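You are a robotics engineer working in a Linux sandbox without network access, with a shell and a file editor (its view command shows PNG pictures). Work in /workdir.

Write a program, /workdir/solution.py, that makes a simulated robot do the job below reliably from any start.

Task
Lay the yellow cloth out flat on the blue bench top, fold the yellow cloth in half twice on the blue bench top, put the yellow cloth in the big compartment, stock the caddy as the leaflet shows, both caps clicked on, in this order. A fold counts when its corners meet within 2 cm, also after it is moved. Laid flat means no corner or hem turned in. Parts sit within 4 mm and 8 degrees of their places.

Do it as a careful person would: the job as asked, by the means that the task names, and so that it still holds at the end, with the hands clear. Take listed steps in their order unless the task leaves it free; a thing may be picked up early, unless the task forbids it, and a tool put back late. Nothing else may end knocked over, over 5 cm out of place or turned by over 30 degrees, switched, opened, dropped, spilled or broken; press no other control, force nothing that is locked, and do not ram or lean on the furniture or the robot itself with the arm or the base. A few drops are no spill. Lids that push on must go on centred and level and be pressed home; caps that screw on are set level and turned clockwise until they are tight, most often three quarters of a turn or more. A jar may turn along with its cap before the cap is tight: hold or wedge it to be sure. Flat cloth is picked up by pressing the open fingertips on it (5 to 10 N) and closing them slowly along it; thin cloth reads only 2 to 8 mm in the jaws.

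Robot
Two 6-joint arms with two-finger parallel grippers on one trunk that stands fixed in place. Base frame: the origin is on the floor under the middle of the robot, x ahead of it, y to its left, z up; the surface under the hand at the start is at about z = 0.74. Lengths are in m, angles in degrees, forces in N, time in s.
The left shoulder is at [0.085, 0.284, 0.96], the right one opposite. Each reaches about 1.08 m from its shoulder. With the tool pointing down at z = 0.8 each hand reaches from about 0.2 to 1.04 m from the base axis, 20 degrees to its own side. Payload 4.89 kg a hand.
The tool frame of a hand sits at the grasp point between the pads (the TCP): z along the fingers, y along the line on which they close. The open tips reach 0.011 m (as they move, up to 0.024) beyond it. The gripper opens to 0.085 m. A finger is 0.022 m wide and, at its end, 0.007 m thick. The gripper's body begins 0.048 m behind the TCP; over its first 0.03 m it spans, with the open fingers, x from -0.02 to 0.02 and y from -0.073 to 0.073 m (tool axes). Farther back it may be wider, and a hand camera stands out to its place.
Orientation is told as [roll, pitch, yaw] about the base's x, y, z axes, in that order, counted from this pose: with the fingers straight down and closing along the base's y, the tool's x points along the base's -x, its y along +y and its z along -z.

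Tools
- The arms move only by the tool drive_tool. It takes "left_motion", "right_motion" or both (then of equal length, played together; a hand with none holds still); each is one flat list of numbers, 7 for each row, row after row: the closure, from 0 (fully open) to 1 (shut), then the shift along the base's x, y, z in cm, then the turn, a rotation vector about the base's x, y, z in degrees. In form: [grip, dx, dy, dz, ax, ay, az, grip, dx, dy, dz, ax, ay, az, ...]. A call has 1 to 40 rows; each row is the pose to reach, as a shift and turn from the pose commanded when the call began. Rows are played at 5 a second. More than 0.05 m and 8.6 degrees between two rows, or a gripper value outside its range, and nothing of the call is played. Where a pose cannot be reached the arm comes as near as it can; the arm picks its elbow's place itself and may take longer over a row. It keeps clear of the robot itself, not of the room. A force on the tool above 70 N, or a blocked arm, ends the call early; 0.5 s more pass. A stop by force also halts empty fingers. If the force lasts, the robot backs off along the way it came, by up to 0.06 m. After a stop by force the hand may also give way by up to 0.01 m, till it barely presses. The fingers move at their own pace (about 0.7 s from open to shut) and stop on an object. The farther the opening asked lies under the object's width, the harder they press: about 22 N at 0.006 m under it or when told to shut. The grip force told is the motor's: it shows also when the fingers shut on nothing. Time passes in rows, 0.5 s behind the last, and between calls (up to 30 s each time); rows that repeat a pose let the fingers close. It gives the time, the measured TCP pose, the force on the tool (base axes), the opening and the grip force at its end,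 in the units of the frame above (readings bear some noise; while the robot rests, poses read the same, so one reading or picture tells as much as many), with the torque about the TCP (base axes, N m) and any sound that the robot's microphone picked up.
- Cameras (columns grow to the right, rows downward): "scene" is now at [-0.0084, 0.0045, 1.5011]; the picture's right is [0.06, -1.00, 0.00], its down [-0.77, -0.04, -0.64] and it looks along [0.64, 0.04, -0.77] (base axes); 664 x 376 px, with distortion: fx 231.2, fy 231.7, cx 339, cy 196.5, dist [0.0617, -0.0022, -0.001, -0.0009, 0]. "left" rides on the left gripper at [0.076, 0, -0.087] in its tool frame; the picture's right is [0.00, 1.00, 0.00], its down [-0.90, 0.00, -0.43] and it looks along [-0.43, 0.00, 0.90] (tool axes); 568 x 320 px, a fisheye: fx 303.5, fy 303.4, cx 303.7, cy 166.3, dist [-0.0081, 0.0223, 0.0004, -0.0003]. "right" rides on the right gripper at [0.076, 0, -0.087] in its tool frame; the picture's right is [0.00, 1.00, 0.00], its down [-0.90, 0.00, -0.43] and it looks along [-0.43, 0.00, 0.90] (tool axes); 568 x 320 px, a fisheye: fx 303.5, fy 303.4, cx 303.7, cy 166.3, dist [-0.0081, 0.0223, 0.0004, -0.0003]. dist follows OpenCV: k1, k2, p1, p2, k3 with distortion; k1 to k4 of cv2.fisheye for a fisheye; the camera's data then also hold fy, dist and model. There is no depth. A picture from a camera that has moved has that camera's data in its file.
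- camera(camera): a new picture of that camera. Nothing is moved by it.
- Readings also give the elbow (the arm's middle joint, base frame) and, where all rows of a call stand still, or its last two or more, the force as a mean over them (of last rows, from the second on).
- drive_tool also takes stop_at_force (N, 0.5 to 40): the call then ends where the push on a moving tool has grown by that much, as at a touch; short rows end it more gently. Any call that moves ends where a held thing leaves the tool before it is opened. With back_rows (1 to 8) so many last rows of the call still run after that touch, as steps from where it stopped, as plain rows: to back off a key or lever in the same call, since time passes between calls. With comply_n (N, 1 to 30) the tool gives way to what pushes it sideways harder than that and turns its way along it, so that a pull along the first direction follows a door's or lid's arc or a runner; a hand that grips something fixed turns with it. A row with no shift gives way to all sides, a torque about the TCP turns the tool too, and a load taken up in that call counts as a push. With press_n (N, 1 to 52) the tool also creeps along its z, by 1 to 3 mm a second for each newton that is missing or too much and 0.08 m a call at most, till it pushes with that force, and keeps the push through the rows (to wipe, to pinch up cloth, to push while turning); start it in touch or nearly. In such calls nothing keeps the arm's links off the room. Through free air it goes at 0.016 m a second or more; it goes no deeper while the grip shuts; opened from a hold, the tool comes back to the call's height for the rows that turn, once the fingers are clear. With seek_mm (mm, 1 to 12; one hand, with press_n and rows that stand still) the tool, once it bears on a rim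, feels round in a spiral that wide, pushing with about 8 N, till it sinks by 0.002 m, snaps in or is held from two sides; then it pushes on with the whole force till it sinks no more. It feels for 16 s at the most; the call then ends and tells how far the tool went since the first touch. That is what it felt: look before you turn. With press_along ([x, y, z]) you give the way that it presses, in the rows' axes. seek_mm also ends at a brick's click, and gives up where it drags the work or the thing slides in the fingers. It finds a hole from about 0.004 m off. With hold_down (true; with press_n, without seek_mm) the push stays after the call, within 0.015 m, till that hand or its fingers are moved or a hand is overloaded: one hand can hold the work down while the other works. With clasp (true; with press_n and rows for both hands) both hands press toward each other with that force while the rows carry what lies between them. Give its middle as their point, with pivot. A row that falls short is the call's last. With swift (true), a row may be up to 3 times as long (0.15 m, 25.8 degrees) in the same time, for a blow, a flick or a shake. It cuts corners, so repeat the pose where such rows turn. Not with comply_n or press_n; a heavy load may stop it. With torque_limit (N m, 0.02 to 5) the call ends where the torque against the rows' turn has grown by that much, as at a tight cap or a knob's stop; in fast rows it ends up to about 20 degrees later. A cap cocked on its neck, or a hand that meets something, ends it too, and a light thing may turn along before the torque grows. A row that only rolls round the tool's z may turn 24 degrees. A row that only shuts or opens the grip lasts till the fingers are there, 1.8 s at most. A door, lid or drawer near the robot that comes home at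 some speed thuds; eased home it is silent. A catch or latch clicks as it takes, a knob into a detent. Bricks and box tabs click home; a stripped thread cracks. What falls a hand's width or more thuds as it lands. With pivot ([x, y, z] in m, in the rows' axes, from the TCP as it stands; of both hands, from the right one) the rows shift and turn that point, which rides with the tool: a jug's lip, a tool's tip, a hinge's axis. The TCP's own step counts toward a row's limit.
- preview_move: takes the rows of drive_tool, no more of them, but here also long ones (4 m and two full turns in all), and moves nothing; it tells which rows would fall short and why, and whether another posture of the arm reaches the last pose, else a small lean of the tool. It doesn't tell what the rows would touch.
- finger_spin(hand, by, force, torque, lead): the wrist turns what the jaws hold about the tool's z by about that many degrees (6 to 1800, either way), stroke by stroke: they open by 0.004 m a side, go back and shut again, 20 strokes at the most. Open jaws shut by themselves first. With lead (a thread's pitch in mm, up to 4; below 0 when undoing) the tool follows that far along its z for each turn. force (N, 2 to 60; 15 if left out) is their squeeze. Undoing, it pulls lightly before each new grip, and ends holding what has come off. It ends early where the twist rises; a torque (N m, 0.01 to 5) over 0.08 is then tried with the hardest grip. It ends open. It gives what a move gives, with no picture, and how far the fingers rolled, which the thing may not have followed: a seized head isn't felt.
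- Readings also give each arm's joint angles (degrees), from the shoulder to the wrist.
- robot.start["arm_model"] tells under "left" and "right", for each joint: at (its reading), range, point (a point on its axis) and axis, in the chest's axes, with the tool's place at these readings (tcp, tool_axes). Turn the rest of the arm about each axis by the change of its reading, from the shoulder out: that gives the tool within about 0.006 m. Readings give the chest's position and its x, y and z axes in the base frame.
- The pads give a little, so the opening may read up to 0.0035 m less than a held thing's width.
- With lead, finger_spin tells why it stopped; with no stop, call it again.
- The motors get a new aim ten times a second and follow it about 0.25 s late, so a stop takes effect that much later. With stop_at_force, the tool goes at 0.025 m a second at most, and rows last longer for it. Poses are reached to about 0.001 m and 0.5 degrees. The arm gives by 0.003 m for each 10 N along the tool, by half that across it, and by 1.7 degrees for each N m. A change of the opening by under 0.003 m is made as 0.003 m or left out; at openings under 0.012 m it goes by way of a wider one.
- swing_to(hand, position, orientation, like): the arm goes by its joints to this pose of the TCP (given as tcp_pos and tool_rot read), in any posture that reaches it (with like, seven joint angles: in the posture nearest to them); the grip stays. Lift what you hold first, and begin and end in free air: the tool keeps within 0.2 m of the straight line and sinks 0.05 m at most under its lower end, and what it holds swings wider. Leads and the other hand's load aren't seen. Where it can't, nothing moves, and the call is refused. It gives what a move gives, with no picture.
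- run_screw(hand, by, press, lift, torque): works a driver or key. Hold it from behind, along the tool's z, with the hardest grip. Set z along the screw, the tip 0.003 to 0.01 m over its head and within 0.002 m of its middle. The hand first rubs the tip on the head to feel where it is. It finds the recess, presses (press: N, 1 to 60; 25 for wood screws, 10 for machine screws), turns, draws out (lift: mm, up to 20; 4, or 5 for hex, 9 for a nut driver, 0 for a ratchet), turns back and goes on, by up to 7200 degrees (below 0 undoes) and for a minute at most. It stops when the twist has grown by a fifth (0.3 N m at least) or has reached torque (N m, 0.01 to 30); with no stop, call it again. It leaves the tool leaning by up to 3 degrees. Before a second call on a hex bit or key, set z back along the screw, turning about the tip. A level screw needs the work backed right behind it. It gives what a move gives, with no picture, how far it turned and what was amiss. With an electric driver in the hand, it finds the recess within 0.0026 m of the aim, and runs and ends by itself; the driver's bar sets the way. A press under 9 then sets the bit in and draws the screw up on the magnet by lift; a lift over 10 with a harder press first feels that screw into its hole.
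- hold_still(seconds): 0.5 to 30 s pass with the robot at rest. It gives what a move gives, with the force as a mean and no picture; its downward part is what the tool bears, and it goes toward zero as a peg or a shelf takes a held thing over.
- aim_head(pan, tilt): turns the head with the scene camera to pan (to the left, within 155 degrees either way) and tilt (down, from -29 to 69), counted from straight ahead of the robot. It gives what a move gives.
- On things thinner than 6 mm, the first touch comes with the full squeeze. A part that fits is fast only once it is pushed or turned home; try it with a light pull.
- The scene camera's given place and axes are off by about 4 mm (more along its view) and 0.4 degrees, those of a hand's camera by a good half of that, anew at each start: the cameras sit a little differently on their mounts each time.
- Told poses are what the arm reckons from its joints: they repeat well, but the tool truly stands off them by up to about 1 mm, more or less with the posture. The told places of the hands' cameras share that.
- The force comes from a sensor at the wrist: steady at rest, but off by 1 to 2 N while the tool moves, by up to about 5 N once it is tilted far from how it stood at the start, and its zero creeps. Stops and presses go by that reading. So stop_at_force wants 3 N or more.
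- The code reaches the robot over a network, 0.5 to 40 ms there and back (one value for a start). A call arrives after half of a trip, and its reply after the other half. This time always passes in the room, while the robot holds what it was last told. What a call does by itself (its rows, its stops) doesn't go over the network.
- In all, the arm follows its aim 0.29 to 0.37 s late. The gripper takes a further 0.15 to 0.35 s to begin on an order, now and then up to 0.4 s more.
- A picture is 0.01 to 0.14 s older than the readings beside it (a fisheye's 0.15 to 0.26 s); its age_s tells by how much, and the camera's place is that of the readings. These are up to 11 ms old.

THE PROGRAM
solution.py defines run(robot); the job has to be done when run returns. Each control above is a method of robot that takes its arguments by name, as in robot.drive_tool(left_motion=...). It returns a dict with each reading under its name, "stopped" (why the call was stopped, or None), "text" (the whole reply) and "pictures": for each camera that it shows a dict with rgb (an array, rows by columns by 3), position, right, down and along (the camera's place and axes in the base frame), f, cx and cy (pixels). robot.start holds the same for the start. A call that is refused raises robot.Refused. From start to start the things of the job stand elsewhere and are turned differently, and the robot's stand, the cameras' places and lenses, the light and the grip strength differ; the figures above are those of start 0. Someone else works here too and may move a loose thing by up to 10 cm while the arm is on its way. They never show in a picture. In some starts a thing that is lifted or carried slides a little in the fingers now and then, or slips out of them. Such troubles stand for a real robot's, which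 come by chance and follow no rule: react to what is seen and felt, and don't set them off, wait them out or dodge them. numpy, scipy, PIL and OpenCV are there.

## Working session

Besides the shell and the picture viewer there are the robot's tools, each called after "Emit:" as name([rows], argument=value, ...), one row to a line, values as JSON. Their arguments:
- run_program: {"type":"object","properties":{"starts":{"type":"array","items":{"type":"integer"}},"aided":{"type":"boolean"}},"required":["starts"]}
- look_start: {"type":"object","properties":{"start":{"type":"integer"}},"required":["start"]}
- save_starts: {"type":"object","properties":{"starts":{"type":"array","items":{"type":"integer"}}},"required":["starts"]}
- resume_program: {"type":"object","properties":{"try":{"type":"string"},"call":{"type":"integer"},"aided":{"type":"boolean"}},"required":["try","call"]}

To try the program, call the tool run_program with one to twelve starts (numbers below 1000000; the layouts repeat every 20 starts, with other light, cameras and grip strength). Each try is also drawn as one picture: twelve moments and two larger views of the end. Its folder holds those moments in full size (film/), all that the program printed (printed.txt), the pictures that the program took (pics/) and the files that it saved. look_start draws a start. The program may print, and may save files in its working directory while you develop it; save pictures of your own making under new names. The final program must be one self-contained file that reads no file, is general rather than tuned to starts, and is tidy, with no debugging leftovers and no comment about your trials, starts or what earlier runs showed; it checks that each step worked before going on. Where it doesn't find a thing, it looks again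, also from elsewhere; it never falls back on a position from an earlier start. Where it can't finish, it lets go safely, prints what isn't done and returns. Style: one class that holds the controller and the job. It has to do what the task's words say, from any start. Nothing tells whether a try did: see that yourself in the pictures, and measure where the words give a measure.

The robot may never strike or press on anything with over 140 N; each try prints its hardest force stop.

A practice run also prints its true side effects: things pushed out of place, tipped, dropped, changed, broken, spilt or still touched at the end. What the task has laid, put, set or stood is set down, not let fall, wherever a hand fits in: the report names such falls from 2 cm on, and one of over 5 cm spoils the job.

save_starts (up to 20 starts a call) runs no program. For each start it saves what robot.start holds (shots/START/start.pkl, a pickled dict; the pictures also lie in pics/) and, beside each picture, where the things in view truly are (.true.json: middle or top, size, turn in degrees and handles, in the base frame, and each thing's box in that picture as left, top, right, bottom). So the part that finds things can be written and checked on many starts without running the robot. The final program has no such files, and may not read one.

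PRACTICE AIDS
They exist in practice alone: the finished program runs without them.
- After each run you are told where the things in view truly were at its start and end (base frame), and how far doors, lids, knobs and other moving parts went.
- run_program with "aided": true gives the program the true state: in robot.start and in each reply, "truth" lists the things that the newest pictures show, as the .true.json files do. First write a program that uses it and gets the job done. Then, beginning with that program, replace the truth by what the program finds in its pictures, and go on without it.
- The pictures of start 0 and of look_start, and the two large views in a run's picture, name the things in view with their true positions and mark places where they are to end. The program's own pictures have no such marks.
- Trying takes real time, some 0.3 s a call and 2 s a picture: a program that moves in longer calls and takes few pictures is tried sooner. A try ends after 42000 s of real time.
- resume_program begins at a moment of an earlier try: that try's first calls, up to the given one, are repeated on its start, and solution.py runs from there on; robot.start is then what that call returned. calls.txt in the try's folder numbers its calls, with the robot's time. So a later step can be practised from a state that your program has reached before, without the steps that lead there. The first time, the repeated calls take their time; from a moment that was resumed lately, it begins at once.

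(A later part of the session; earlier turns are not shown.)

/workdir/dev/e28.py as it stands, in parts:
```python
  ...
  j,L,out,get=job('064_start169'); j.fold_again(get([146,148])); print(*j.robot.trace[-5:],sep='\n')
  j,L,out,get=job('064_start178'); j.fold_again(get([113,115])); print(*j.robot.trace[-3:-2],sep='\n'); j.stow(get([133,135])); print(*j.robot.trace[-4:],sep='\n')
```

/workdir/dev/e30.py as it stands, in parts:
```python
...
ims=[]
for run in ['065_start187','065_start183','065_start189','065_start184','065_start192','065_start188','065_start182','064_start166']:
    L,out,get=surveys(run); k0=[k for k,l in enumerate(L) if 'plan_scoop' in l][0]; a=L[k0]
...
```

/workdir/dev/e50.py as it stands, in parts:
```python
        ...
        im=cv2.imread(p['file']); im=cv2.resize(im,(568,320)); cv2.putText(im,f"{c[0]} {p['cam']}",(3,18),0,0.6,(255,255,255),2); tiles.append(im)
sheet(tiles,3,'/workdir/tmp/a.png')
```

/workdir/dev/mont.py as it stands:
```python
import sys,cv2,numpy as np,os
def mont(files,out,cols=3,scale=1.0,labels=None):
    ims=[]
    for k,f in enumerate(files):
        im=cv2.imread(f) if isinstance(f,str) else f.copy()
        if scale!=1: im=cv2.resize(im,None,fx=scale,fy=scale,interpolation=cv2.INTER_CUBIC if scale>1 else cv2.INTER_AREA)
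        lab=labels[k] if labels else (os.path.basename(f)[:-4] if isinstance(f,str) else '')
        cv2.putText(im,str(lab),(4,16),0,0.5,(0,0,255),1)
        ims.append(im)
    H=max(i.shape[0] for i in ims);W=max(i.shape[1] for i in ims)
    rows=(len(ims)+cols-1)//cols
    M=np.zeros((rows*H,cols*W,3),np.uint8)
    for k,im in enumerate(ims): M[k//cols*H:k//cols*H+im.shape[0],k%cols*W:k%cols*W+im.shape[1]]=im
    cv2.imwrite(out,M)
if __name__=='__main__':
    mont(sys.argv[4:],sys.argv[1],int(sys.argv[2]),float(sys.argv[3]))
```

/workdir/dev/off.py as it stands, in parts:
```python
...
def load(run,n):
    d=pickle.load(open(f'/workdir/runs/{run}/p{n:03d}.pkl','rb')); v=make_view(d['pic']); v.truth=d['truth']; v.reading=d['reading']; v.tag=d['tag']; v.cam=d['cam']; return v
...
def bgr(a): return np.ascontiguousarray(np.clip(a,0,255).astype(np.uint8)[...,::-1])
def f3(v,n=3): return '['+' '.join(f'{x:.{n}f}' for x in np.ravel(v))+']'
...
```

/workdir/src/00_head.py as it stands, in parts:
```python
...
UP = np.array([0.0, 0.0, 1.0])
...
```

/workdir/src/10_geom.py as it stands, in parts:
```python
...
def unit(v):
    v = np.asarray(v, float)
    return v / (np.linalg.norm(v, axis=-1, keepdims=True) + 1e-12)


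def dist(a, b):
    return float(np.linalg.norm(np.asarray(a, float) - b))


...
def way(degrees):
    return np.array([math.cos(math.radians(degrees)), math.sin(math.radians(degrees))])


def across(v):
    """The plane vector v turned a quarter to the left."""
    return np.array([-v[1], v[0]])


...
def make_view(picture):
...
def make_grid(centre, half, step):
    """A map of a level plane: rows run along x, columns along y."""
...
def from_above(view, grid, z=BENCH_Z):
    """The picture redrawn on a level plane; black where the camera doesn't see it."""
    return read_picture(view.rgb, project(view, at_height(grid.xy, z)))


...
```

```bash
cd /workdir/dev && cat > e53.py <<'E'
exec(open('/workdir/dev/off.py').read())
import re
A=[]
for run in sorted(os.path.basename(d) for k in ('048','051','062','064','065') for d in glob.glob(f'/workdir/runs/{k}_*')):
    L=open(f'/workdir/runs/{run}/log.txt').read().split('\n'); last=None; seq=[]
    for n_,l in enumerate(L):
        m=re.match(r'#(\d+) camera',l)
        if m: last=int(m[1])
        if '> survey_cloth ->' in l: seq.append(('s',last,n_))
        for n in ('fold_once','fold_again','stow'):
            if f'> {n} ->' in l: seq.append((n,last,n_))
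    for i in range(len(seq)-2):
        if [s[0] for s in seq[i:i+3]]==['s','fold_once','s']:
            try: T=[np.array(pickle.load(open(f'/workdir/runs/{run}/p{seq[i+k][1]:03d}.pkl','rb'))['truth']['yellow cloth']['own_corners']) for k in (0,2)]
            except Exception as e: continue
            F,H=T; c=F.mean(0); d=(F-c)[:,:2]
            order=[int(np.argmax(d@v)) for v in ([1,1],[-1,1],[-1,-1],[1,-1])]
            F,H=F[order],H[order]
            if dist(H[2],H[3])>.1: continue
            o=way(100); fr=lambda v:np.array([v[:2]@across(o),-v[:2]@o])*1e3
            r,l=fr(H[2]-H[3]),fr(H[1]-H[0])
            seg=L[seq[i][2]:seq[i+1][2]]
            g=[re.findall(r'g([\d.]+)/',x) for x in seg if x.startswith('#') and ' g' in x]
            P=[x for x in seg if x.startswith('#') and 'pinch<' in x and 'camera' not in x and 'L[' in x and 'R[' in x]
            x=P[2]; pos=[np.array(v.split(),float) for v in re.findall(r'[LR]\[([^\]]*)\]\[([^\]]*)\]',x)[0][:1]+re.findall(r'[LR]\[([^\]]*)\]\[([^\]]*)\]',x)[1][:1]]
            rot=[np.array(v[1].split(),float) for v in re.findall(r'[LR]\[([^\]]*)\]\[([^\]]*)\]',x)]
            tip=[p_-.02*Rotation.from_euler('xyz',r_,degrees=True).apply(UP) for p_,r_ in zip(pos,rot)]
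            ax=unit((F[0]-F[1]+F[3]-F[2])[:2]); off=[(tip[0]-(F[0]+F[1])/2)[:2],(tip[1]-(F[2]+F[3])/2)[:2]]
            A.append((r[0],l[0],off[1]@ax*1e3,off[0]@ax*1e3))
            print(run[1:3],run[9:].rjust(3),'R',f3(r,0).ljust(9),'L',f3(l,0).ljust(9),'ids',''.join(map(str,order)),'off far R %.0f L %.0f inset R %.0f L %.0f'%(off[1]@ax*1e3,off[0]@ax*1e3,off[1]@across(ax)*1e3,-off[0]@across(ax)*1e3),'rot',f3(rot[1],0),'gaps',' '.join('/'.join(x) for x in g if len(x)==2 and float(x[0])<15))
A=np.array(A); print(np.corrcoef(A.T).round(2))
E
python e53.py
```

```text
48 100 R [0 13]    L [8 11]    ids 2103 off far R -5 L -2 inset R 12 L 17 rot [-0 -0 88] gaps 4.4/2.4 2.4/2.4 2.4/2.4 2.4/2.4 2.4/2.4
48 101 R [6 6]     L [1 5]     ids 2103 off far R -2 L -4 inset R 17 L 12 rot [0 0 -89] gaps 2.9/2.3 2.3/2.3 2.3/2.3 2.3/2.3 2.3/2.3 2.3/2.3 2.3/2.3 2.3/2.3
48 102 R [-1 -4]   L [-0 -1]   ids 3210 off far R -3 L -5 inset R 16 L 8 rot [0 0 -90] gaps 2.5/2.5 2.5/2.5 2.5/2.5 2.5/2.5 2.5/2.5
48 103 R [1 -3]    L [-0 -2]   ids 1032 off far R -1 L 2 inset R 16 L 14 rot [-0 0 -92] gaps 2.4/2.4 2.4/2.4 2.4/2.4 2.4/2.4 2.4/2.4
48  92 R [31 10]   L [-0 9]    ids 2103 off far R 5 L -4 inset R 15 L 13 rot [-0 0 -90] gaps 2.8/2.4 2.8/2.4 2.8/2.4 2.8/2.4 2.8/2.4 2.8/2.4 2.8/2.4 2.8/2.4
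48  93 R [-0 5]    L [4 5]     ids 0321 off far R -0 L -1 inset R 11 L 15 rot [-0 -0 -90] gaps 2.9/2.3 2.9/2.3 2.9/2.3 2.9/2.3 2.9/2.3
48  95 R [0 -3]    L [-2 -3]   ids 1032 off far R -4 L -3 inset R 14 L 15 rot [0 0 -91] gaps 2.3/2.9 2.3/2.9 2.3/2.9 2.3/2.9 2.3/2.9
48  96 R [-2 2]    L [4 4]     ids 2103 off far R -1 L -4 inset R 12 L 14 rot [0 0 -88] gaps 2.3/2.3 2.3/2.3 2.3/2.3 2.3/2.3 2.3/2.3
48  97 R [-2 2]    L [2 6]     ids 2103 off far R -1 L -2 inset R 13 L 15 rot [0 0 -92] gaps 2.3/2.3 2.3/2.3 2.3/2.3 2.3/2.3 2.3/2.3
48  98 R [-3 5]    L [10 5]    ids 2103 off far R -1 L -3 inset R 13 L 15 rot [-0 -0 -90] gaps 2.7/2.3 2.7/2.3 2.7/2.3 2.7/2.3 2.7/2.3
48  99 R [-2 8]    L [2 5]     ids 2103 off far R -6 L -2 inset R 17 L 16 rot [-0 0 -90] gaps 2.9/2.9 2.9/2.9 2.9/2.9 2.9/2.9 2.9/2.4
51 104 R [-2 6]    L [2 5]     ids 2103 off far R -5 L -3 inset R 11 L 17 rot [-0 0 -90] gaps 2.8/2.8 2.8/2.8 2.8/2.8 2.8/2.5 2.8/2.5
51 105 R [1 -5]    L [0 -5]    ids 3210 off far R -6 L -3 inset R 14 L 15 rot [-0 -0 -88] gaps 2.4/2.4 2.4/2.4 2.4/2.4 2.4/2.4 2.4/2.4
51 105 R [-1 5]    L [5 4]     ids 2103 off far R -5 L -2 inset R 16 L 12 rot [-0 0 -89] gaps 2.4/0.0 2.4/0.0 2.4/2.4 2.4/2.4 2.4/2.4
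51 106 R [-1 14]   L [5 11]    ids 0321 off far R -1 L -4 inset R 11 L 12 rot [0 0 -90] gaps 3.6/2.7 2.7/2.7 2.7/2.7 2.7/2.7 3.3/2.7
51 106 R [-14 -7]  L [5 -2]    ids 3210 off far R -5 L 0 inset R 14 L 12 rot [-0 0 -91] gaps 2.4/2.7 2.4/2.7 2.4/2.7 2.4/2.7 2.4/2.7
51 107 R [0 0]     L [-0 -2]   ids 1032 off far R -0 L -4 inset R 11 L 18 rot [-0 -0 -91] gaps 4.5/2.6 2.6/2.6 2.6/2.6 2.6/2.6 2.6/2.6
51 107 R [-0 4]    L [3 2]     ids 2103 off far R 0 L -3 inset R 8 L 19 rot [-0 -0 -91] gaps 2.6/2.6 2.6/2.6 2.6/2.6 2.6/2.6 2.6/2.6
51 108 R [-12 -1]  L [8 -3]    ids 3012 off far R -1 L 1 inset R 15 L 11 rot [0 0 -87] gaps 2.3/2.9 2.3/2.3 2.3/2.3 2.3/2.3 2.3/2.3
51 108 R [-1 -3]   L [10 -12]  ids 3012 off far R -1 L 1 inset R 15 L 6 rot [0 -0 -92] gaps 2.3/2.3 2.3/2.3 2.3/2.3 2.3/2.3 2.3/2.3
51 109 R [-2 7]    L [5 2]     ids 2103 off far R -4 L -2 inset R 14 L 13 rot [-0 0 -89] gaps 2.8/2.8 2.8/2.8 2.8/2.8 2.8/2.8 2.8/2.4
51 110 R [-1 8]    L [4 7]     ids 0321 off far R -1 L -2 inset R 12 L 17 rot [-0 0 -92] gaps 2.4/2.7 2.4/2.7 2.4/2.7 2.4/2.7 2.4/2.7
51 110 R [-3 2]    L [0 -3]    ids 3210 off far R -2 L -2 inset R 15 L 14 rot [-0 0 -91] gaps 2.4/2.4 2.4/2.4 2.4/2.4 2.4/2.4 2.4/2.4
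51 111 R [-2 3]    L [1 4]     ids 2103 off far R -1 L 1 inset R 13 L 10 rot [-0 -0 -91] gaps 2.4/2.8 2.4/2.8 2.4/2.8 2.4/2.8 2.4/2.8
51 112 R [-0 4]    L [-1 5]    ids 2103 off far R -1 L -1 inset R 12 L 16 rot [-0 0 -89] gaps 3.2/2.5 2.9/2.5 2.9/2.5 2.9/2.5 2.9/2.5
51 118 R [-1 5]    L [5 5]     ids 2103 off far R -1 L -1 inset R 14 L 20 rot [0 -0 -88] gaps 2.9/2.5 2.9/2.5 2.9/2.5 2.9/2.5 2.5/2.5
51 121 R [-3 7]    L [8 19]    ids 2301 off far R -3 L -6 inset R 18 L 9 rot [-0 0 -90] gaps 2.9/2.9 2.9/2.9 2.9/2.9 2.9/2.9 2.9/2.9
51 121 R [-18 6]   L [10 6]    ids 1032 off far R -3 L -3 inset R 16 L 13 rot [0 -0 -87] gaps 3.5/2.3 2.9/2.3 2.9/2.3 2.9/2.3 2.9/2.3
62 122 R [-1 -3]   L [0 -3]    ids 3210 off far R -1 L 1 inset R 13 L 13 rot [-0 0 -90] gaps 2.7/2.3 2.3/2.3 2.3/2.3 2.3/2.3 2.3/2.3
62 123 R [-4 -11]  L [2 -1]    ids 3012 off far R -5 L 1 inset R 10 L 15 rot [-0 0 -89] gaps 3.2/2.5 2.9/2.5 2.9/2.5 2.9/2.5 2.9/2.5
62 124 R [-3 8]    L [6 7]     ids 2103 off far R -1 L 4 inset R 14 L 15 rot [-0 -0 -91] gaps 2.4/2.4 2.4/2.4 2.4/2.4 2.4/2.4 2.4/2.4
62 132 R [-2 2]    L [0 8]     ids 2103 off far R -2 L -4 inset R 15 L 14 rot [0 -0 -88] gaps 4.0/2.8 2.8/2.8 2.8/2.8 2.8/2.8 2.8/2.8
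62 133 R [-0 9]    L [4 6]     ids 0321 off far R 0 L 1 inset R 15 L 14 rot [-0 0 -89] gaps 2.7/2.4 2.7/2.4 2.7/2.4 2.7/2.4 2.7/2.4
62 134 R [-5 -3]   L [3 -1]    ids 1032 off far R -3 L -4 inset R 10 L 14 rot [-0 -0 -90] gaps 5.6/2.8 2.5/2.8 2.5/2.8 2.5/2.8 2.5/2.8
62 135 R [1 -4]    L [10 -4]   ids 3210 off far R 1 L -1 inset R 15 L 14 rot [-0 0 -90] gaps 2.4/2.8 2.4/2.8 2.4/2.8 2.4/2.8 2.4/2.8
62 136 R [1 -3]    L [1 -5]    ids 3210 off far R -1 L -2 inset R 12 L 14 rot [0 -0 90] gaps 3.0/2.2 3.0/2.2 3.0/2.2 3.0/2.2 3.0/2.2
62 137 R [-1 9]    L [3 6]     ids 2103 off far R -2 L -0 inset R 15 L 15 rot [-0 0 -88] gaps 2.4/2.4 2.4/2.4 2.4/2.4 2.4/2.4 2.4/2.4
62 139 R [1 -2]    L [-1 -1]   ids 3210 off far R -0 L -0 inset R 14 L 18 rot [-0 -0 87] gaps 2.3/2.7 2.3/2.7 2.3/2.7 2.3/2.7 2.3/2.7
62 141 R [0 -5]    L [3 -2]    ids 1032 off far R -1 L -0 inset R 11 L 16 rot [0 -0 -90] gaps 2.8/2.4 2.8/2.4 2.8/2.4 2.8/2.4 2.8/2.4
64 160 R [-2 -5]   L [3 -2]    ids 1032 off far R -0 L -2 inset R 10 L 18 rot [-0 0 -89] gaps 2.7/2.4 2.7/2.4 2.7/2.4 2.7/2.4 2.4/2.4
64 161 R [-2 4]    L [-2 5]    ids 0321 off far R 1 L 1 inset R 11 L 11 rot [0 0 -91] gaps 2.3/2.6 2.3/2.6 2.3/2.6 2.3/2.3 2.3/2.3
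64 165 R [0 -10]   L [-2 -2]   ids 3210 off far R -5 L -4 inset R 17 L 9 rot [0 -0 -90] gaps 2.4/2.4 2.4/2.4 2.4/2.4 2.4/2.4 2.4/2.4
64 166 R [3 -2]    L [0 0]     ids 3210 off far R -5 L -5 inset R 13 L 12 rot [0 0 -92] gaps 2.4/2.4 2.4/2.4 2.4/2.4 2.4/2.4 2.4/2.4
64 167 R [-2 2]    L [1 6]     ids 0321 off far R 0 L -1 inset R 13 L 13 rot [-0 -0 -91] gaps 2.4/2.7 2.4/2.7 2.4/2.7 2.4/2.7 2.4/2.7
64 168 R [-3 -6]   L [1 -0]    ids 1230 off far R -3 L -2 inset R 11 L 16 rot [-0 -0 -90] gaps 2.3/2.1 2.3/2.1 2.3/2.1 2.3/2.1 2.3/2.1
64 169 R [-3 1]    L [5 6]     ids 0321 off far R -3 L -2 inset R 12 L 17 rot [0 0 -88] gaps 3.4/3.0 2.3/2.7 2.3/2.7 2.3/2.7 2.3/2.7
64 170 R [-2 3]    L [5 1]     ids 2103 off far R 2 L 3 inset R 13 L 12 rot [-1 0 -90] gaps 3.0/2.2 3.0/2.2 3.0/2.2 3.0/2.2 3.0/2.2
64 171 R [-5 6]    L [-9 13]   ids 2103 off far R -8 L -6 inset R 8 L 14 rot [-0 -0 -86] gaps 5.5/2.3 2.3/2.3 2.3/2.3 2.3/2.3 2.3/2.3
64 178 R [11 -5]   L [-3 -2]   ids 3210 off far R 2 L -3 inset R 16 L 13 rot [0 0 -89] gaps 2.3/0.0 2.3/0.0 2.3/3.2 2.3/3.2 2.3/3.2
64 179 R [4 4]     L [2 3]     ids 2103 off far R -6 L -2 inset R 16 L 16 rot [0 0 88] gaps 3.0/2.2 3.0/2.2 3.0/2.2 3.0/2.2 3.0/2.2
65 181 R [4 -9]    L [-2 -3]   ids 3210 off far R -3 L -2 inset R 9 L 15 rot [-0 0 -90] gaps 2.5/2.5 2.5/2.5 2.5/2.5 2.5/2.5 2.5/2.5
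65 182 R [-0 -2]   L [8 -1]    ids 3210 off far R -5 L -3 inset R 14 L 13 rot [0 -0 -92] gaps 2.3/2.9 2.3/2.9 2.3/2.3 2.3/2.3 2.3/2.3
65 183 R [-2 8]    L [2 4]     ids 2103 off far R -4 L -0 inset R 14 L 16 rot [-0 -0 -90] gaps 2.9/2.5 2.9/2.5 2.9/2.5 2.9/2.5 2.9/2.5
65 184 R [-1 7]    L [1 3]     ids 2103 off far R -2 L -1 inset R 14 L 16 rot [0 -0 -91] gaps 2.4/2.4 2.4/2.4 2.4/2.4 2.4/2.4 2.4/2.4
65 184 R [-3 -4]   L [-1 3]    ids 3210 off far R -3 L -3 inset R 15 L 13 rot [-0 0 -90] gaps 2.4/2.8 2.4/2.8 2.4/2.8 2.4/2.8 2.4/2.8
65 187 R [-2 4]    L [-5 8]    ids 2103 off far R -2 L -4 inset R 15 L 11 rot [0 -0 -89] gaps 2.3/2.3 2.3/2.3 2.3/2.3 2.3/2.3 2.3/2.3
65 188 R [1 2]     L [5 6]     ids 2301 off far R -3 L -4 inset R 14 L 18 rot [0 -0 -88] gaps 2.8/2.8 2.8/2.8 2.8/2.8 2.8/2.8 2.8/2.8
65 189 R [-15 13]  L [5 13]    ids 0321 off far R -1 L -1 inset R 14 L 13 rot [0 0 -90] gaps 2.8/4.0 2.8/2.8 2.8/2.8 2.8/3.2 2.8/2.8
65 191 R [0 -4]    L [2 3]     ids 3210 off far R 2 L 3 inset R 15 L 14 rot [0 0 -89] gaps 2.4/2.4 2.4/2.4 2.4/2.4 2.4/2.4 2.4/2.4
65 192 R [-2 1]    L [0 7]     ids 0321 off far R 2 L -4 inset R 13 L 13 rot [-0 -0 -90] gaps 2.4/2.4 2.4/2.4 2.4/2.4 2.4/2.4 2.4/2.4
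65 194 R [0 2]     L [9 7]     ids 2103 off far R -3 L -6 inset R 12 L 13 rot [0 0 -87] gaps 2.3/2.3 2.3/2.3 2.3/2.3 2.3/2.3 2.3/2.3
65 195 R [-2 -7]   L [16 -2]   ids 3210 off far R -1 L -1 inset R 10 L 14 rot [-0 -0 -90] gaps 3.7/2.7 2.4/2.7 2.4/2.7 2.4/2.7 2.4/2.7
65 197 R [-2 2]    L [2 4]     ids 2103 off far R 2 L -1 inset R 10 L 17 rot [-0 -0 -91] gaps 2.8/3.1 2.8/3.1 2.8/3.1 2.8/3.1 2.8/2.8
[[ 1.   -0.28  0.33 -0.19]
 [-0.28  1.    0.06  0.17]
 [ 0.33  0.06  1.    0.33]
 [-0.19  0.17  0.33  1.  ]]
```

```bash
cd /workdir/dev && cat off.py; cat > e54.py <<'E'
exec(open('/workdir/dev/off.py').read())
import re
want={'051_start106':1,'051_start108':0,'051_start121':1,'065_start189':0,'048_start92':0,'064_start178':0,'065_start195':0,'065_start184':0}
tiles=[]
for run,which in want.items():
    L=open(f'/workdir/runs/{run}/log.txt').read().split('\n'); last=None; seq=[]
    for n_,l in enumerate(L):
        m=re.match(r'#(\d+) camera',l)
        if m: last=int(m[1])
        if '> survey_cloth ->' in l: seq.append(('s',last,n_))
        for n in ('fold_once','fold_again','stow'):
            if f'> {n} ->' in l: seq.append((n,last,n_))
    k=0
    for i in range(len(seq)-2):
        if [s[0] for s in seq[i:i+3]]==['s','fold_once','s']:
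            D=[pickle.load(open(f'/workdir/runs/{run}/p{seq[i+q][1]:03d}.pkl','rb')) for q in (0,2)]
            H=np.array(D[1]['truth']['yellow cloth']['own_corners'])
            if np.sort(np.linalg.norm(H[:,None]-H,axis=-1).ravel())[7]>.1: continue
            if k==which:
                for d in D:
                    C=np.array(d['truth']['yellow cloth']['own_corners']); v=make_view(d['pic'])
                    c=C[:,:2].mean(0)+([.07,0] if d is D[1] else 0); g=make_grid(c,(.17,.18),.00085)
                    im=bgr(from_above(v,g)).copy()
                    for q in C: cv2.circle(im,tuple(int(x) for x in ((q[:2]-g.corner)/g.step)[::-1]),2,(0,0,255),-1)
                    im=im[::-1,::-1].copy(); cv2.putText(im,run,(3,14),0,.5,(255,255,255),1); tiles.append(im)
            k+=1
cv2.imwrite('/workdir/tmp/a.png',np.vstack([np.hstack(tiles[i:i+4]) for i in range(0,len(tiles)-3,4)]))
E
python e54.py
```

```text
import sys,glob,pickle,os,importlib.util,numpy as np,cv2
sys.path.insert(0,'/workdir/dev')
from mont import mont
src=''.join(open(f).read() for f in sorted(glob.glob('/workdir/src/*.py')))
exec(compile(src,'src','exec'))
def load(run,n):
    d=pickle.load(open(f'/workdir/runs/{run}/p{n:03d}.pkl','rb')); v=make_view(d['pic']); v.truth=d['truth']; v.reading=d['reading']; v.tag=d['tag']; v.cam=d['cam']; return v
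def nums(run): return [int(os.path.basename(f)[1:-4]) for f in sorted(glob.glob(f'/workdir/runs/{run}/p[0-9]*.pkl'))]
def bgr(a): return np.ascontiguousarray(np.clip(a,0,255).astype(np.uint8)[...,::-1])
def f3(v,n=3): return '['+' '.join(f'{x:.{n}f}' for x in np.ravel(v))+']'
TN={'tube cap':'swab tube cap'}
def true_pose(v,name):
    t=v.truth.get(TN.get(name,name))
    if t is None or t['tilt']>5: return None
    return xyz(t['centre'],t['foot_top_z'][0]),UP
RUNS18=sorted(os.path.basename(d) for d in glob.glob('/workdir/runs/018_*'))
SPOTS=np.array([(0.1,0.03),(0.1,0.0),(0.1,0.06),(0.1,-0.025),(0.06,-0.035),(0.14,-0.035),(0.06,0.028),(0.14,0.028)])
_W={}
def prep(run,n):
    if run not in _W:
        V=[load(run,k) for k in ((2,4,6,8) if run<'019' else [n for n in nums(run)[:14] if 'calibrate' in load(run,n).tag and load(run,n).cam=='left'])]
        f,trim,_=fit_caddy(V,spot_caddy(V[1],(0.62,0.15),0.3),list(HOLES),0.008,True)
        _W[run]=(f,trim,np.median([[np.median(read_picture(v.rgb[...,k],project(trimmed(v,trim),np.insert(placed(f,SPOTS),2,INSERT_TOP,1)))) for k in range(3)] for v in V],0))
    f,trim,white=_W[run]; v=trimmed(load(run,n),trim); r=v.reading
    v.pos,v.rot,v.gap=np.array(r['left_tcp_pos']),Rotation.from_euler('xyz',r['left_tool_rot'],degrees=True),r['left_finger_gap']
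    v.valid=np.float32(~finger_shadow(v,v.pos,v.rot,v.gap))
    return study(v,white)
```

View /workdir/tmp/a.png

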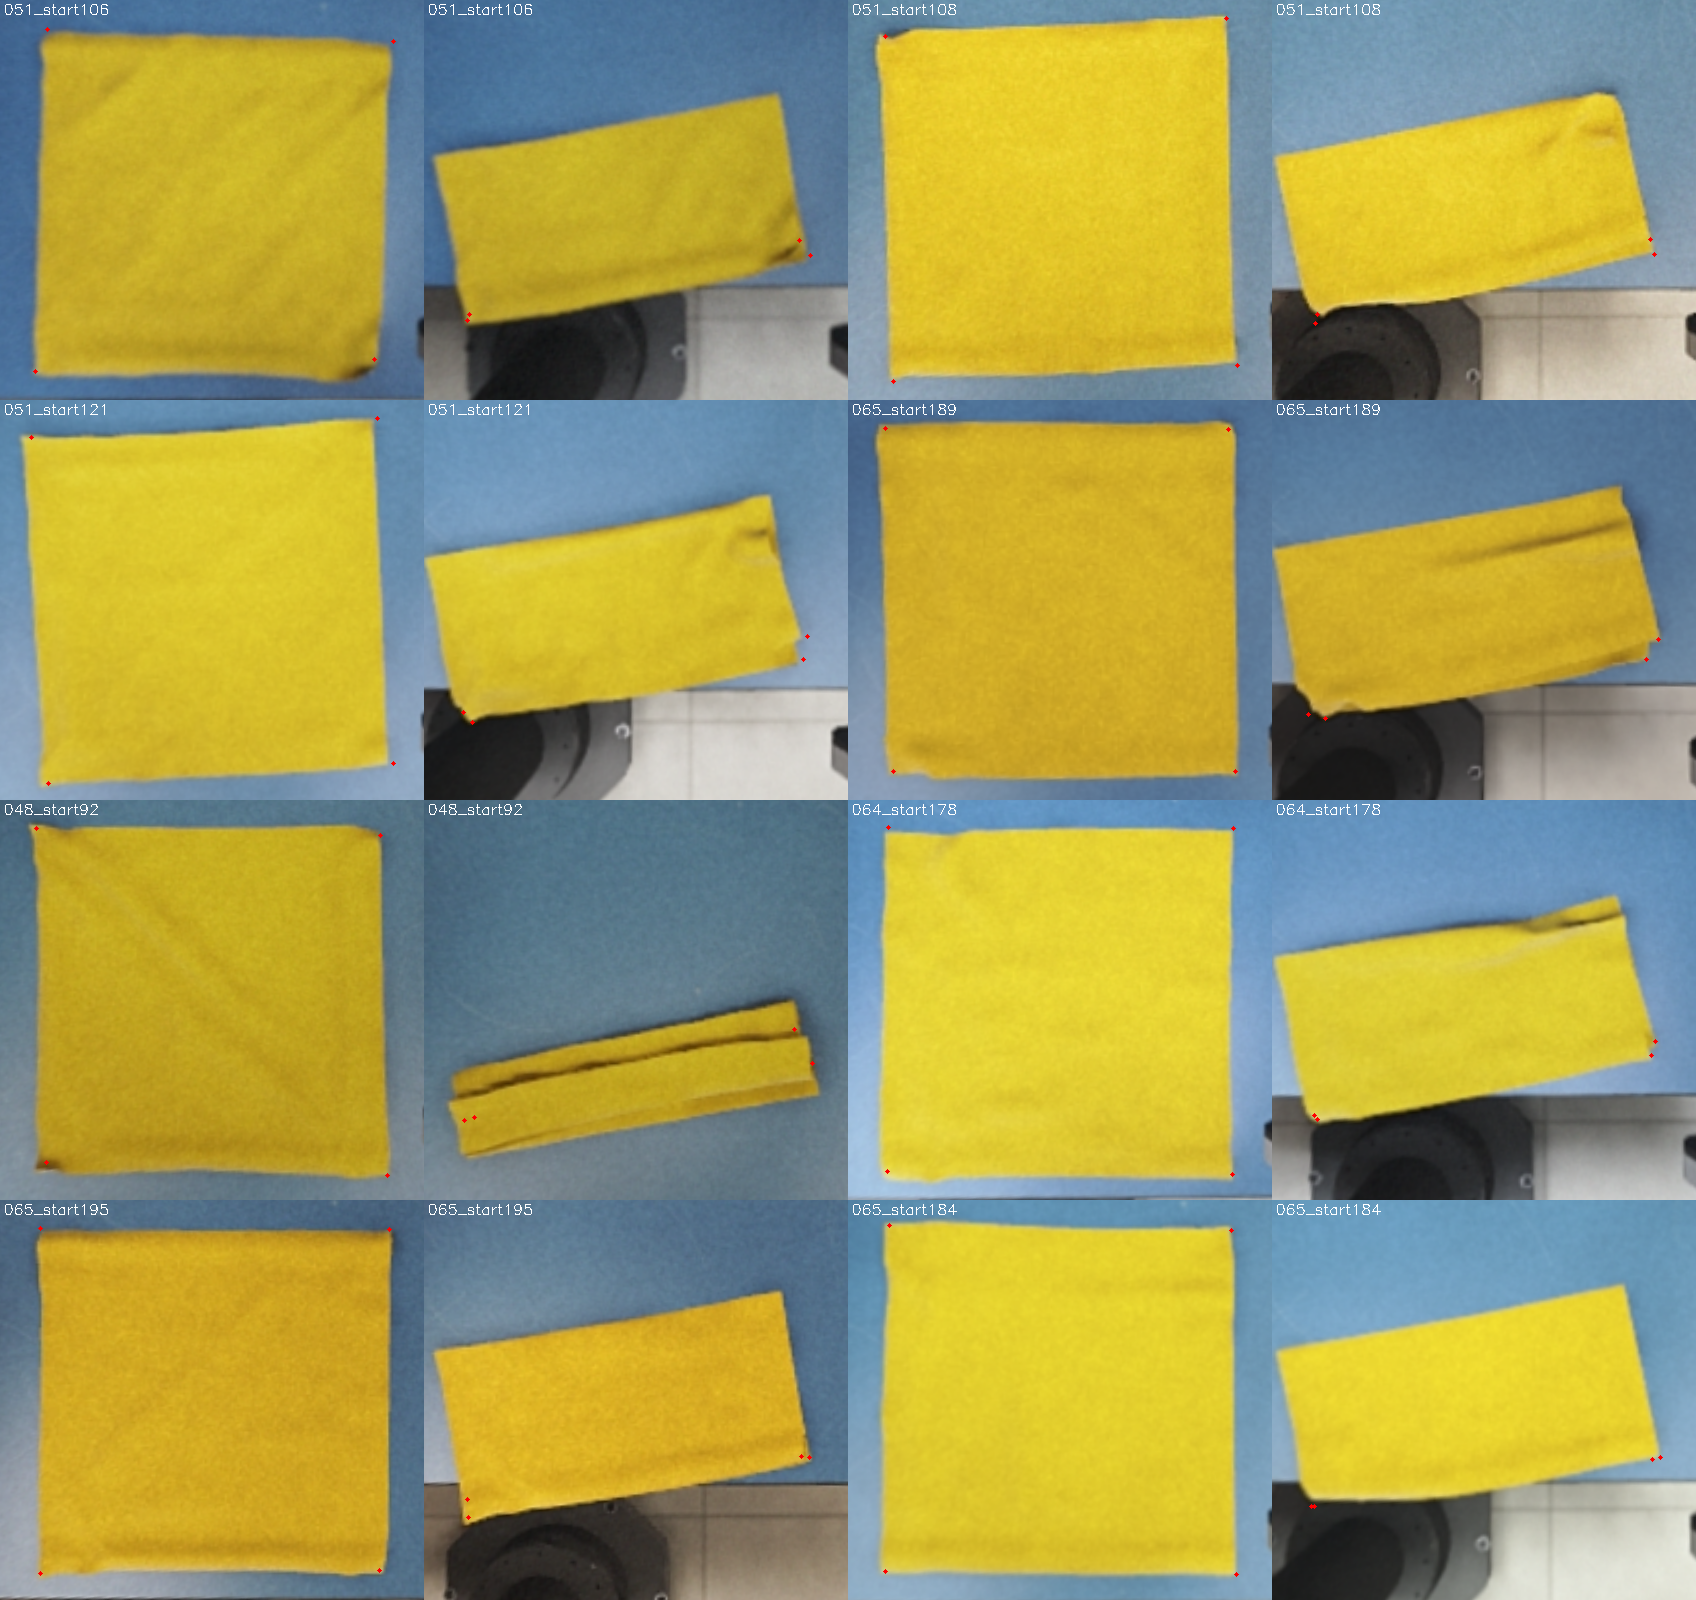

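```bash
cd /workdir/dev && cat > e55.py <<'E'
import glob,re,os,numpy as np
for run in sorted(os.path.basename(d) for k in ('040','048','051','062','064','065') for d in glob.glob(f'/workdir/runs/{k}_*')):
    L=open(f'/workdir/runs/{run}/log.txt').read().split('\n'); sp=None; cur=None; C=None
    for i,l in enumerate(L):
        if 'cloth [' in l: C=np.array([x.split() for x in re.findall(r'\[([^\]]*)\]',l)],float)
        m=re.search(r'survey_cloth -> ([\d.]+)',l)
        if m:
            if cur and 'hang' in cur and .33<sp<.52 and cur['d']<60: print(run[1:3],run[9:].rjust(3),'%.2f'%sp,'d13 %3.0f'%cur['d'],cur['hold'],cur.get('g'),cur['t'],'hang z',cur['hang'][:,2].astype(int),'d13 %3.0f'%np.linalg.norm(cur['hang'][1]-cur['hang'][3]),'->',m[1],'z',cur['z'])
            sp=float(m[1]); cur=None
        m=re.search(r'choose_hold -> (c\d\+\d+)\S* (c\d\+\d+)',l)
        if m and C is not None: cur=dict(hold=f'{m[1]},{m[2]}'.ljust(12),d=min(np.linalg.norm(C[1]-C[3]),np.linalg.norm(C[0]-C[2])),z=C[:,2].astype(int))
        m=re.search(r'pinch -> (\w+) ([\d.]+) ([\d.]+)',l)
        if m and cur: cur['g']=f'g {m[2]} {m[3]}'
        m=re.search(r'pull_taut -> 0\.(\d\d)',l)
        if m and cur: cur['t']='t'+m[1]; cur['hang']=C
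E
python e55.py
```

```text
(no output)
```

```bash
cd /workdir/dev && grep -n "choose_hold" -A22 ../runs/051_start106/log.txt | sed -n 24,60p | cut -c1-260
```

```text
73:  > choose_hold -> c2+28(-41) c1+23(-1) far
74-#58 t125.1 pinch<lay_flat L[0.4040 -0.0564 0.8138][0 0 -41] F[0.3 0.4 0.7] T[-0.08 0.05 0.02] g60.3/0 R[0.5512 -0.2146 0.8139][0 -0 -1] F[-0.1 0.0 0.2] T[0.00 0.00 0.01] g45.3/0 
75-#59 t126.1 pinch<lay_flat L[0.4040 -0.0569 0.7795][0 0 -41] F[0.1 0.7 0.4] T[-0.11 0.03 0.02] g60.3/0 R[0.5510 -0.2144 0.7787][0 -0 -1] F[0.0 -0.4 0.2] T[0.04 0.01 0.01] g45.3/0 
76-#60 t127.3 pinch<lay_flat L[0.4042 -0.0566 0.7680][0 0 -41] F[0.6 0.0 0.2] T[-0.01 0.08 0.02] g60.3/0 R[0.5511 -0.2144 0.7679][0 -0 -1] F[0.2 -0.3 0.4] T[0.04 0.03 0.03] g45.3/0 
77-#61 t131.3 pinch<lay_flat L[0.4135 -0.0653 0.7642][0 -0 -41] F[1.0 1.6 7.9] T[-0.08 0.01 0.00] g3.3/24 R[0.5431 -0.2054 0.7663][-0 -0 -1] F[0.2 -1.7 6.4] T[0.02 0.03 -0.02] g3.3/24 
78-#62 t132.5 pinch<lay_flat L[0.4126 -0.0652 0.7869][-0 0 -41] F[0.3 0.4 -0.1] T[-0.12 0.02 0.00] g2.7/24 R[0.5425 -0.2060 0.7883][0 0 -1] F[-0.4 0.0 -0.8] T[0.04 -0.02 -0.03] g3.3/23 
79-  > pinch -> True 2.7 3.3
80-#63 t136.3 swing_cloth<spread_out L[0.4481 -0.1182 1.0837][0 0 -84] F[0.4 0.1 0.1] T[-0.07 0.07 0.03] g2.7/24 R[0.4486 -0.3099 1.0825][0 0 -44] F[0.5 0.5 0.1] T[-0.01 0.07 0.01] g3.3/24 
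81-#64 t138.2 pull_taut<spread_out L[0.4472 -0.1127 1.0840][0 0 -84] F[0.2 -1.6 -0.2] T[-0.09 0.03 0.02] g2.7/24 R[0.4488 -0.3154 1.0826][0 0 -44] F[0.2 2.0 -0.1] T[0.02 0.01 0.00] g3.3/24 STOP stopped in row 7 (right hand): the force on the tool changed by as
82-#65 t139.1 pull_taut<spread_out L[0.4480 -0.1140 1.0841][0 0 -84] F[0.1 -0.2 -0.1] T[-0.08 0.03 0.04] g2.7/24 R[0.4480 -0.3143 1.0825][0 0 -44] F[0.2 0.3 0.0] T[0.04 0.01 0.00] g3.3/24 
83-  > pull_taut -> 0.199
84-  > can_follow -> True
85-#67 t141.7 lay_down<spread_out L[0.2747 -0.1147 1.0837][-10 1 -84] F[0.3 -0.6 -0.2] T[0.02 0.01 0.02] g2.7/24 R[0.2722 -0.3141 1.0842][-7 7 -44] F[0.9 -0.3 0.5] T[0.14 0.06 -0.02] g3.3/24 
86-#68 t150.3 lay_down<spread_out L[0.6432 -0.1145 0.7729][-1 -0 -84] F[0.1 -0.1 0.3] T[-0.07 0.05 0.01] g2.7/24 R[0.6443 -0.3141 0.7731][-0 0 -44] F[0.0 0.4 0.2] T[-0.02 0.01 0.01] g3.3/24 
87-  > lay_down -> True 2.7 3.3
88-#69 t151.8 open_and_leave<leave L[0.6431 -0.1144 0.7728][-1 -0 -84] F[0.1 0.6 0.4] T[-0.10 0.01 0.01] g44.7/0 R[0.6442 -0.3141 0.7732][-0 0 -44] F[0.0 0.0 0.0] T[0.00 -0.01 0.00] g45.3/0 
89-#70 t153.3 open_and_leave<leave L[0.6432 -0.1144 0.8325][-1 -0 -84] F[0.1 0.2 -0.1] T[-0.04 0.02 0.01] g44.7/0 R[0.6440 -0.3141 0.8333][-0 0 -44] F[-0.4 -0.1 -0.3] T[0.01 -0.07 -0.01] g45.3/0 
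90-#71 t157.1 view_cloth<survey_cloth L[0.4500 0.2361 1.0502][0 0 0] F[0.1 0.2 -0.1] T[-0.03 0.01 0.00] g84.9/0 R[0.4514 -0.3504 1.1287][-0 25 -90] F[0.7 -0.2 1.3] T[-0.08 0.12 0.06] g85.2/0 
91-#72 camera right view_cloth<survey_cloth
92-#73 t159.6 view_cloth<survey_cloth R[0.6141 -0.3489 1.0834][-0 25 -90] F[0.1 -0.4 1.6] T[-0.06 0.03 0.01] g85.2/0 
93-#74 camera right view_cloth<survey_cloth
94-  > survey_cloth -> 0.43 | [257 396 270 257 17 265] z[1 1 2 1] open 0.45
95-  > can_follow -> True
96:  > choose_hold -> c1+21(-46) c0+31(54) far
97-#76 t165.7 pinch<lay_flat L[0.6439 -0.3117 0.8141][0 -12 -46] F[0.4 -0.3 1.3] T[0.06 0.08 0.00] g44.7/0 R[0.4172 -0.3433 0.8147][-0 0 54] F[0.0 -0.2 -0.3] T[0.02 0.01 0.02] g60.3/0 
98-#77 t166.7 pinch<lay_flat L[0.6438 -0.3117 0.7793][0 -12 -46] F[0.1 0.2 1.3] T[-0.01 0.07 0.00] g44.7/0 R[0.4168 -0.3431 0.7796][-0 0 54] F[0.2 0.0 0.7] T[-0.01 0.04 0.01] g60.3/0 
99-#78 t167.9 pinch<lay_flat L[0.6439 -0.3117 0.7682][0 -12 -46] F[0.8 -0.2 1.1] T[0.04 0.13 0.00] g44.7/0 R[0.4172 -0.3433 0.7685][-0 0 54] F[0.1 0.2 0.0] T[-0.05 0.00 0.01] g60.3/0 
100-#79 t174.9 pinch<lay_flat L[0.6307 -0.3134 0.7682][0 -12 -46] F[-1.1 -0.4 6.7] T[-0.02 0.18 -0.02] g3.6/24 R[0.4296 -0.3414 0.7657][-0 0 54] F[2.2 0.0 1.4] T[0.02 -0.04 -0.03] g3.6/8 
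101-#80 t176.2 pinch<lay_flat L[0.6317 -0.3130 0.7887][0 -12 -46] F[-0.2 -0.1 0.2] T[0.00 0.10 -0.02] g3.6/24 R[0.4293 -0.3423 0.7884][0 0 55] F[0.4 0.0 -0.6] T[-0.01 -0.05 -0.02] g3.6/7 
102-  > pinch -> True 3.6 3.6
103-#81 t180.7 swing_cloth<spread_out L[0.4448 -0.1128 1.0849][-0 -12 37] F[-0.2 -0.5 0.2] T[-0.06 -0.01 -0.06] g3.3/24 R[0.4482 -0.3173 1.0843][0 0 138] F[0.0 0.4 -0.3] T[0.05 -0.03 -0.02] g3.3/7 
104-#82 t182.2 pull_taut<spread_out L[0.4448 -0.1108 1.0849][-0 -12 37] F[-0.2 -2.2 0.4] T[-0.14 0.01 -0.05] g3.3/24 R[0.4491 -0.3194 1.0842][0 -0 137] F[-0.4 2.4 -0.4] T[0.07 -0.08 -0.05] g3.6/7 STOP stopped in row 5 (right hand): the force on the tool change
105-#83 t183.0 pull_taut<spread_out L[0.4450 -0.1131 1.0838][-0 -12 37] F[-0.7 0.1 0.6] T[-0.11 -0.07 -0.06] g3.3/24 R[0.4483 -0.3183 1.0843][0 0 137] F[-0.2 0.2 -0.2] T[0.07 -0.03 -0.02] g3.3/7 
106-  > pull_taut -> 0.207
107-  > can_follow -> True
108-#85 t184.9 lay_down<spread_out L[0.2689 -0.1131 1.0835][6 -4 36] F[0.3 0.1 -0.3] T[-0.11 0.03 -0.01] g3.3/24 R[0.2724 -0.3179 1.0830][7 -7 137] F[0.0 -0.3 0.4] T[0.15 -0.04 -0.05] g3.3/7 
109-#86 t192.7 lay_down<spread_out L[0.6408 -0.1133 0.7723][0 -12 37] F[-0.2 0.2 1.9] T[-0.11 0.05 -0.03] g3.3/24 R[0.6438 -0.3177 0.7730][0 0 138] F[0.2 0.6 0.2] T[-0.07 0.04 0.00] g3.3/7 
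```

```bash
cd /workdir/dev && cat > e55.py <<'E'
import glob,re,os,numpy as np
R=[]
for run in sorted(os.path.basename(d) for k in ('028','040','048','051','062','064','065') for d in glob.glob(f'/workdir/runs/{k}_*')):
    L=open(f'/workdir/runs/{run}/log.txt').read().split('\n'); sp=None; cur=None; D=None; op=None
    for i,l in enumerate(L):
        m=re.search(r'survey_cloth -> ([\d.]+).*\| \[([^\]]*)\] z\[([^\]]*)\]',l)
        if m:
            D2=np.array(m[2].split(),float)
            if cur and 't' in cur and .33<sp<.52 and D[4]<70 and D[1]>330:
                k=[j for j,h in enumerate(cur['hold']) if h[1] in '13']
                if len(k)==1: R.append((cur['g2'][k[0]],f"{run[1:3]} {run[9:]:>3} {sp:.2f} d13 {D[4]:3.0f} {cur['hold']} apex gap {cur['g'][k[0]]} {cur['g2'][k[0]]} open {cur['op'][k[0]]} other {cur['g2'][1-k[0]]} {cur['t']} -> {m[1]} d13 {D2[4]:3.0f}"))
            sp=float(m[1]); cur=None; D=D2
        m=re.search(r'choose_hold -> (c\d\+\d+)\S* (c\d\+\d+)',l)
        if m: cur=dict(hold=[m[1],m[2]])
        if cur and 'op' not in cur and 'pinch<' in l and 'camera' not in l: cur['op']=[round(float(x)) for x in re.findall(r'g([\d.]+)/',l)]
        m=re.search(r'pinch -> (\w+) ([\d.]+) ([\d.]+)',l)
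        if m and cur: cur['g']=[float(m[2]),float(m[3])]
        m=re.search(r'pull_taut -> 0\.(\d\d)',l)
        if m and cur: cur['t']='t'+m[1]; cur['g2']=[float(x) for x in re.findall(r'g([\d.]+)/',L[i-1])]
for r in sorted(R): print(r[1])
E
python e55.py
```

```text
51 107 0.40 d13  58 ['c0+27', 'c1+29'] apex gap 1.6 1.3 open 45 other 3.2 t21 -> 0.82 d13 360
65 192 0.50 d13  61 ['c3+28', 'c0+32'] apex gap 1.9 1.9 open 45 other 8.4 t18 -> 0.72 d13 326
64 167 0.42 d13  56 ['c3+28', 'c0+32'] apex gap 2.0 2.0 open 45 other 3.2 t20 -> 0.58 d13 297
40  85 0.40 d13  40 ['c0+30', 'c1+76'] apex gap 2.4 2.4 open 45 other 2.7 t26 -> 0.49 d13  90
48  92 0.42 d13  44 ['c2+34', 'c3+16'] apex gap 2.4 2.4 open 45 other 3.2 t21 -> 0.78 d13 328
51 105 0.43 d13  36 ['c1+7', 'c0+32'] apex gap 2.4 2.4 open 41 other 2.4 t20 -> 0.97 d13 389
51 105 0.44 d13  13 ['c2+37', 'c1+24'] apex gap 2.7 2.4 open 45 other 10.8 t20 -> 0.43 d13  36
62 132 0.47 d13  49 ['c2+27', 'c1+18'] apex gap 2.4 2.4 open 40 other 2.4 t23 -> 1.01 d13 412
65 195 0.43 d13  34 ['c3+22', 'c0+28'] apex gap 2.4 2.4 open 45 other 3.1 t22 -> 0.82 d13 333
40  87 0.41 d13  59 ['c3+32', 'c0+30'] apex gap 2.5 2.5 open 45 other 3.6 t19 -> 0.66 d13 330
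51 112 0.45 d13  37 ['c2+43', 'c1+5'] apex gap 2.5 2.5 open 40 other 2.9 t20 -> 0.96 d13 401
51 110 0.41 d13  29 ['c2+34', 'c1+21'] apex gap 2.7 2.7 open 45 other 2.7 t21 -> 0.80 d13 356
62 133 0.42 d13  33 ['c1+5', 'c0+29'] apex gap 3.2 2.7 open 45 other 2.4 t20 -> 0.46 d13  49
48  92 0.42 d13  40 ['c2+31', 'c1+26'] apex gap 3.2 2.8 open 45 other 3.2 t22 -> 0.46 d13  45
51 108 0.35 d13  14 ['c1+40', 'c2+36'] apex gap 2.9 2.9 open 45 other 3.2 t13 -> 0.30 d13 150
51 110 0.45 d13   6 ['c2+33', 'c3+28'] apex gap 3.2 3.2 open 45 other 3.2 t21 -> 0.45 d13   9
62 133 0.46 d13  49 ['c1+17', 'c2+28'] apex gap 3.2 3.2 open 45 other 2.7 t22 -> 0.40 d13  55
51 106 0.34 d13  49 ['c1+29', 'c0+33'] apex gap 3.6 3.3 open 45 other 2.7 t18 -> 0.69 d13 300
51 106 0.35 d13  45 ['c1+47', 'c0+32'] apex gap 3.3 3.3 open 45 other 3.3 t22 -> 0.57 d13 244
51 106 0.39 d13  16 ['c2+28', 'c1+23'] apex gap 3.3 3.3 open 45 other 2.7 t19 -> 0.43 d13  17
51 106 0.43 d13  17 ['c1+21', 'c0+31'] apex gap 3.6 3.3 open 45 other 3.3 t20 -> 0.41 d13  38
51 106 0.41 d13  38 ['c2+25', 'c1+2'] apex gap 3.6 3.6 open 45 other 5.1 t21 -> 0.36 d13  40
62 133 0.40 d13  55 ['c0+33', 'c3+25'] apex gap 8.8 8.8 open 60 other 4.8 t21 -> 0.58 d13 209
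```

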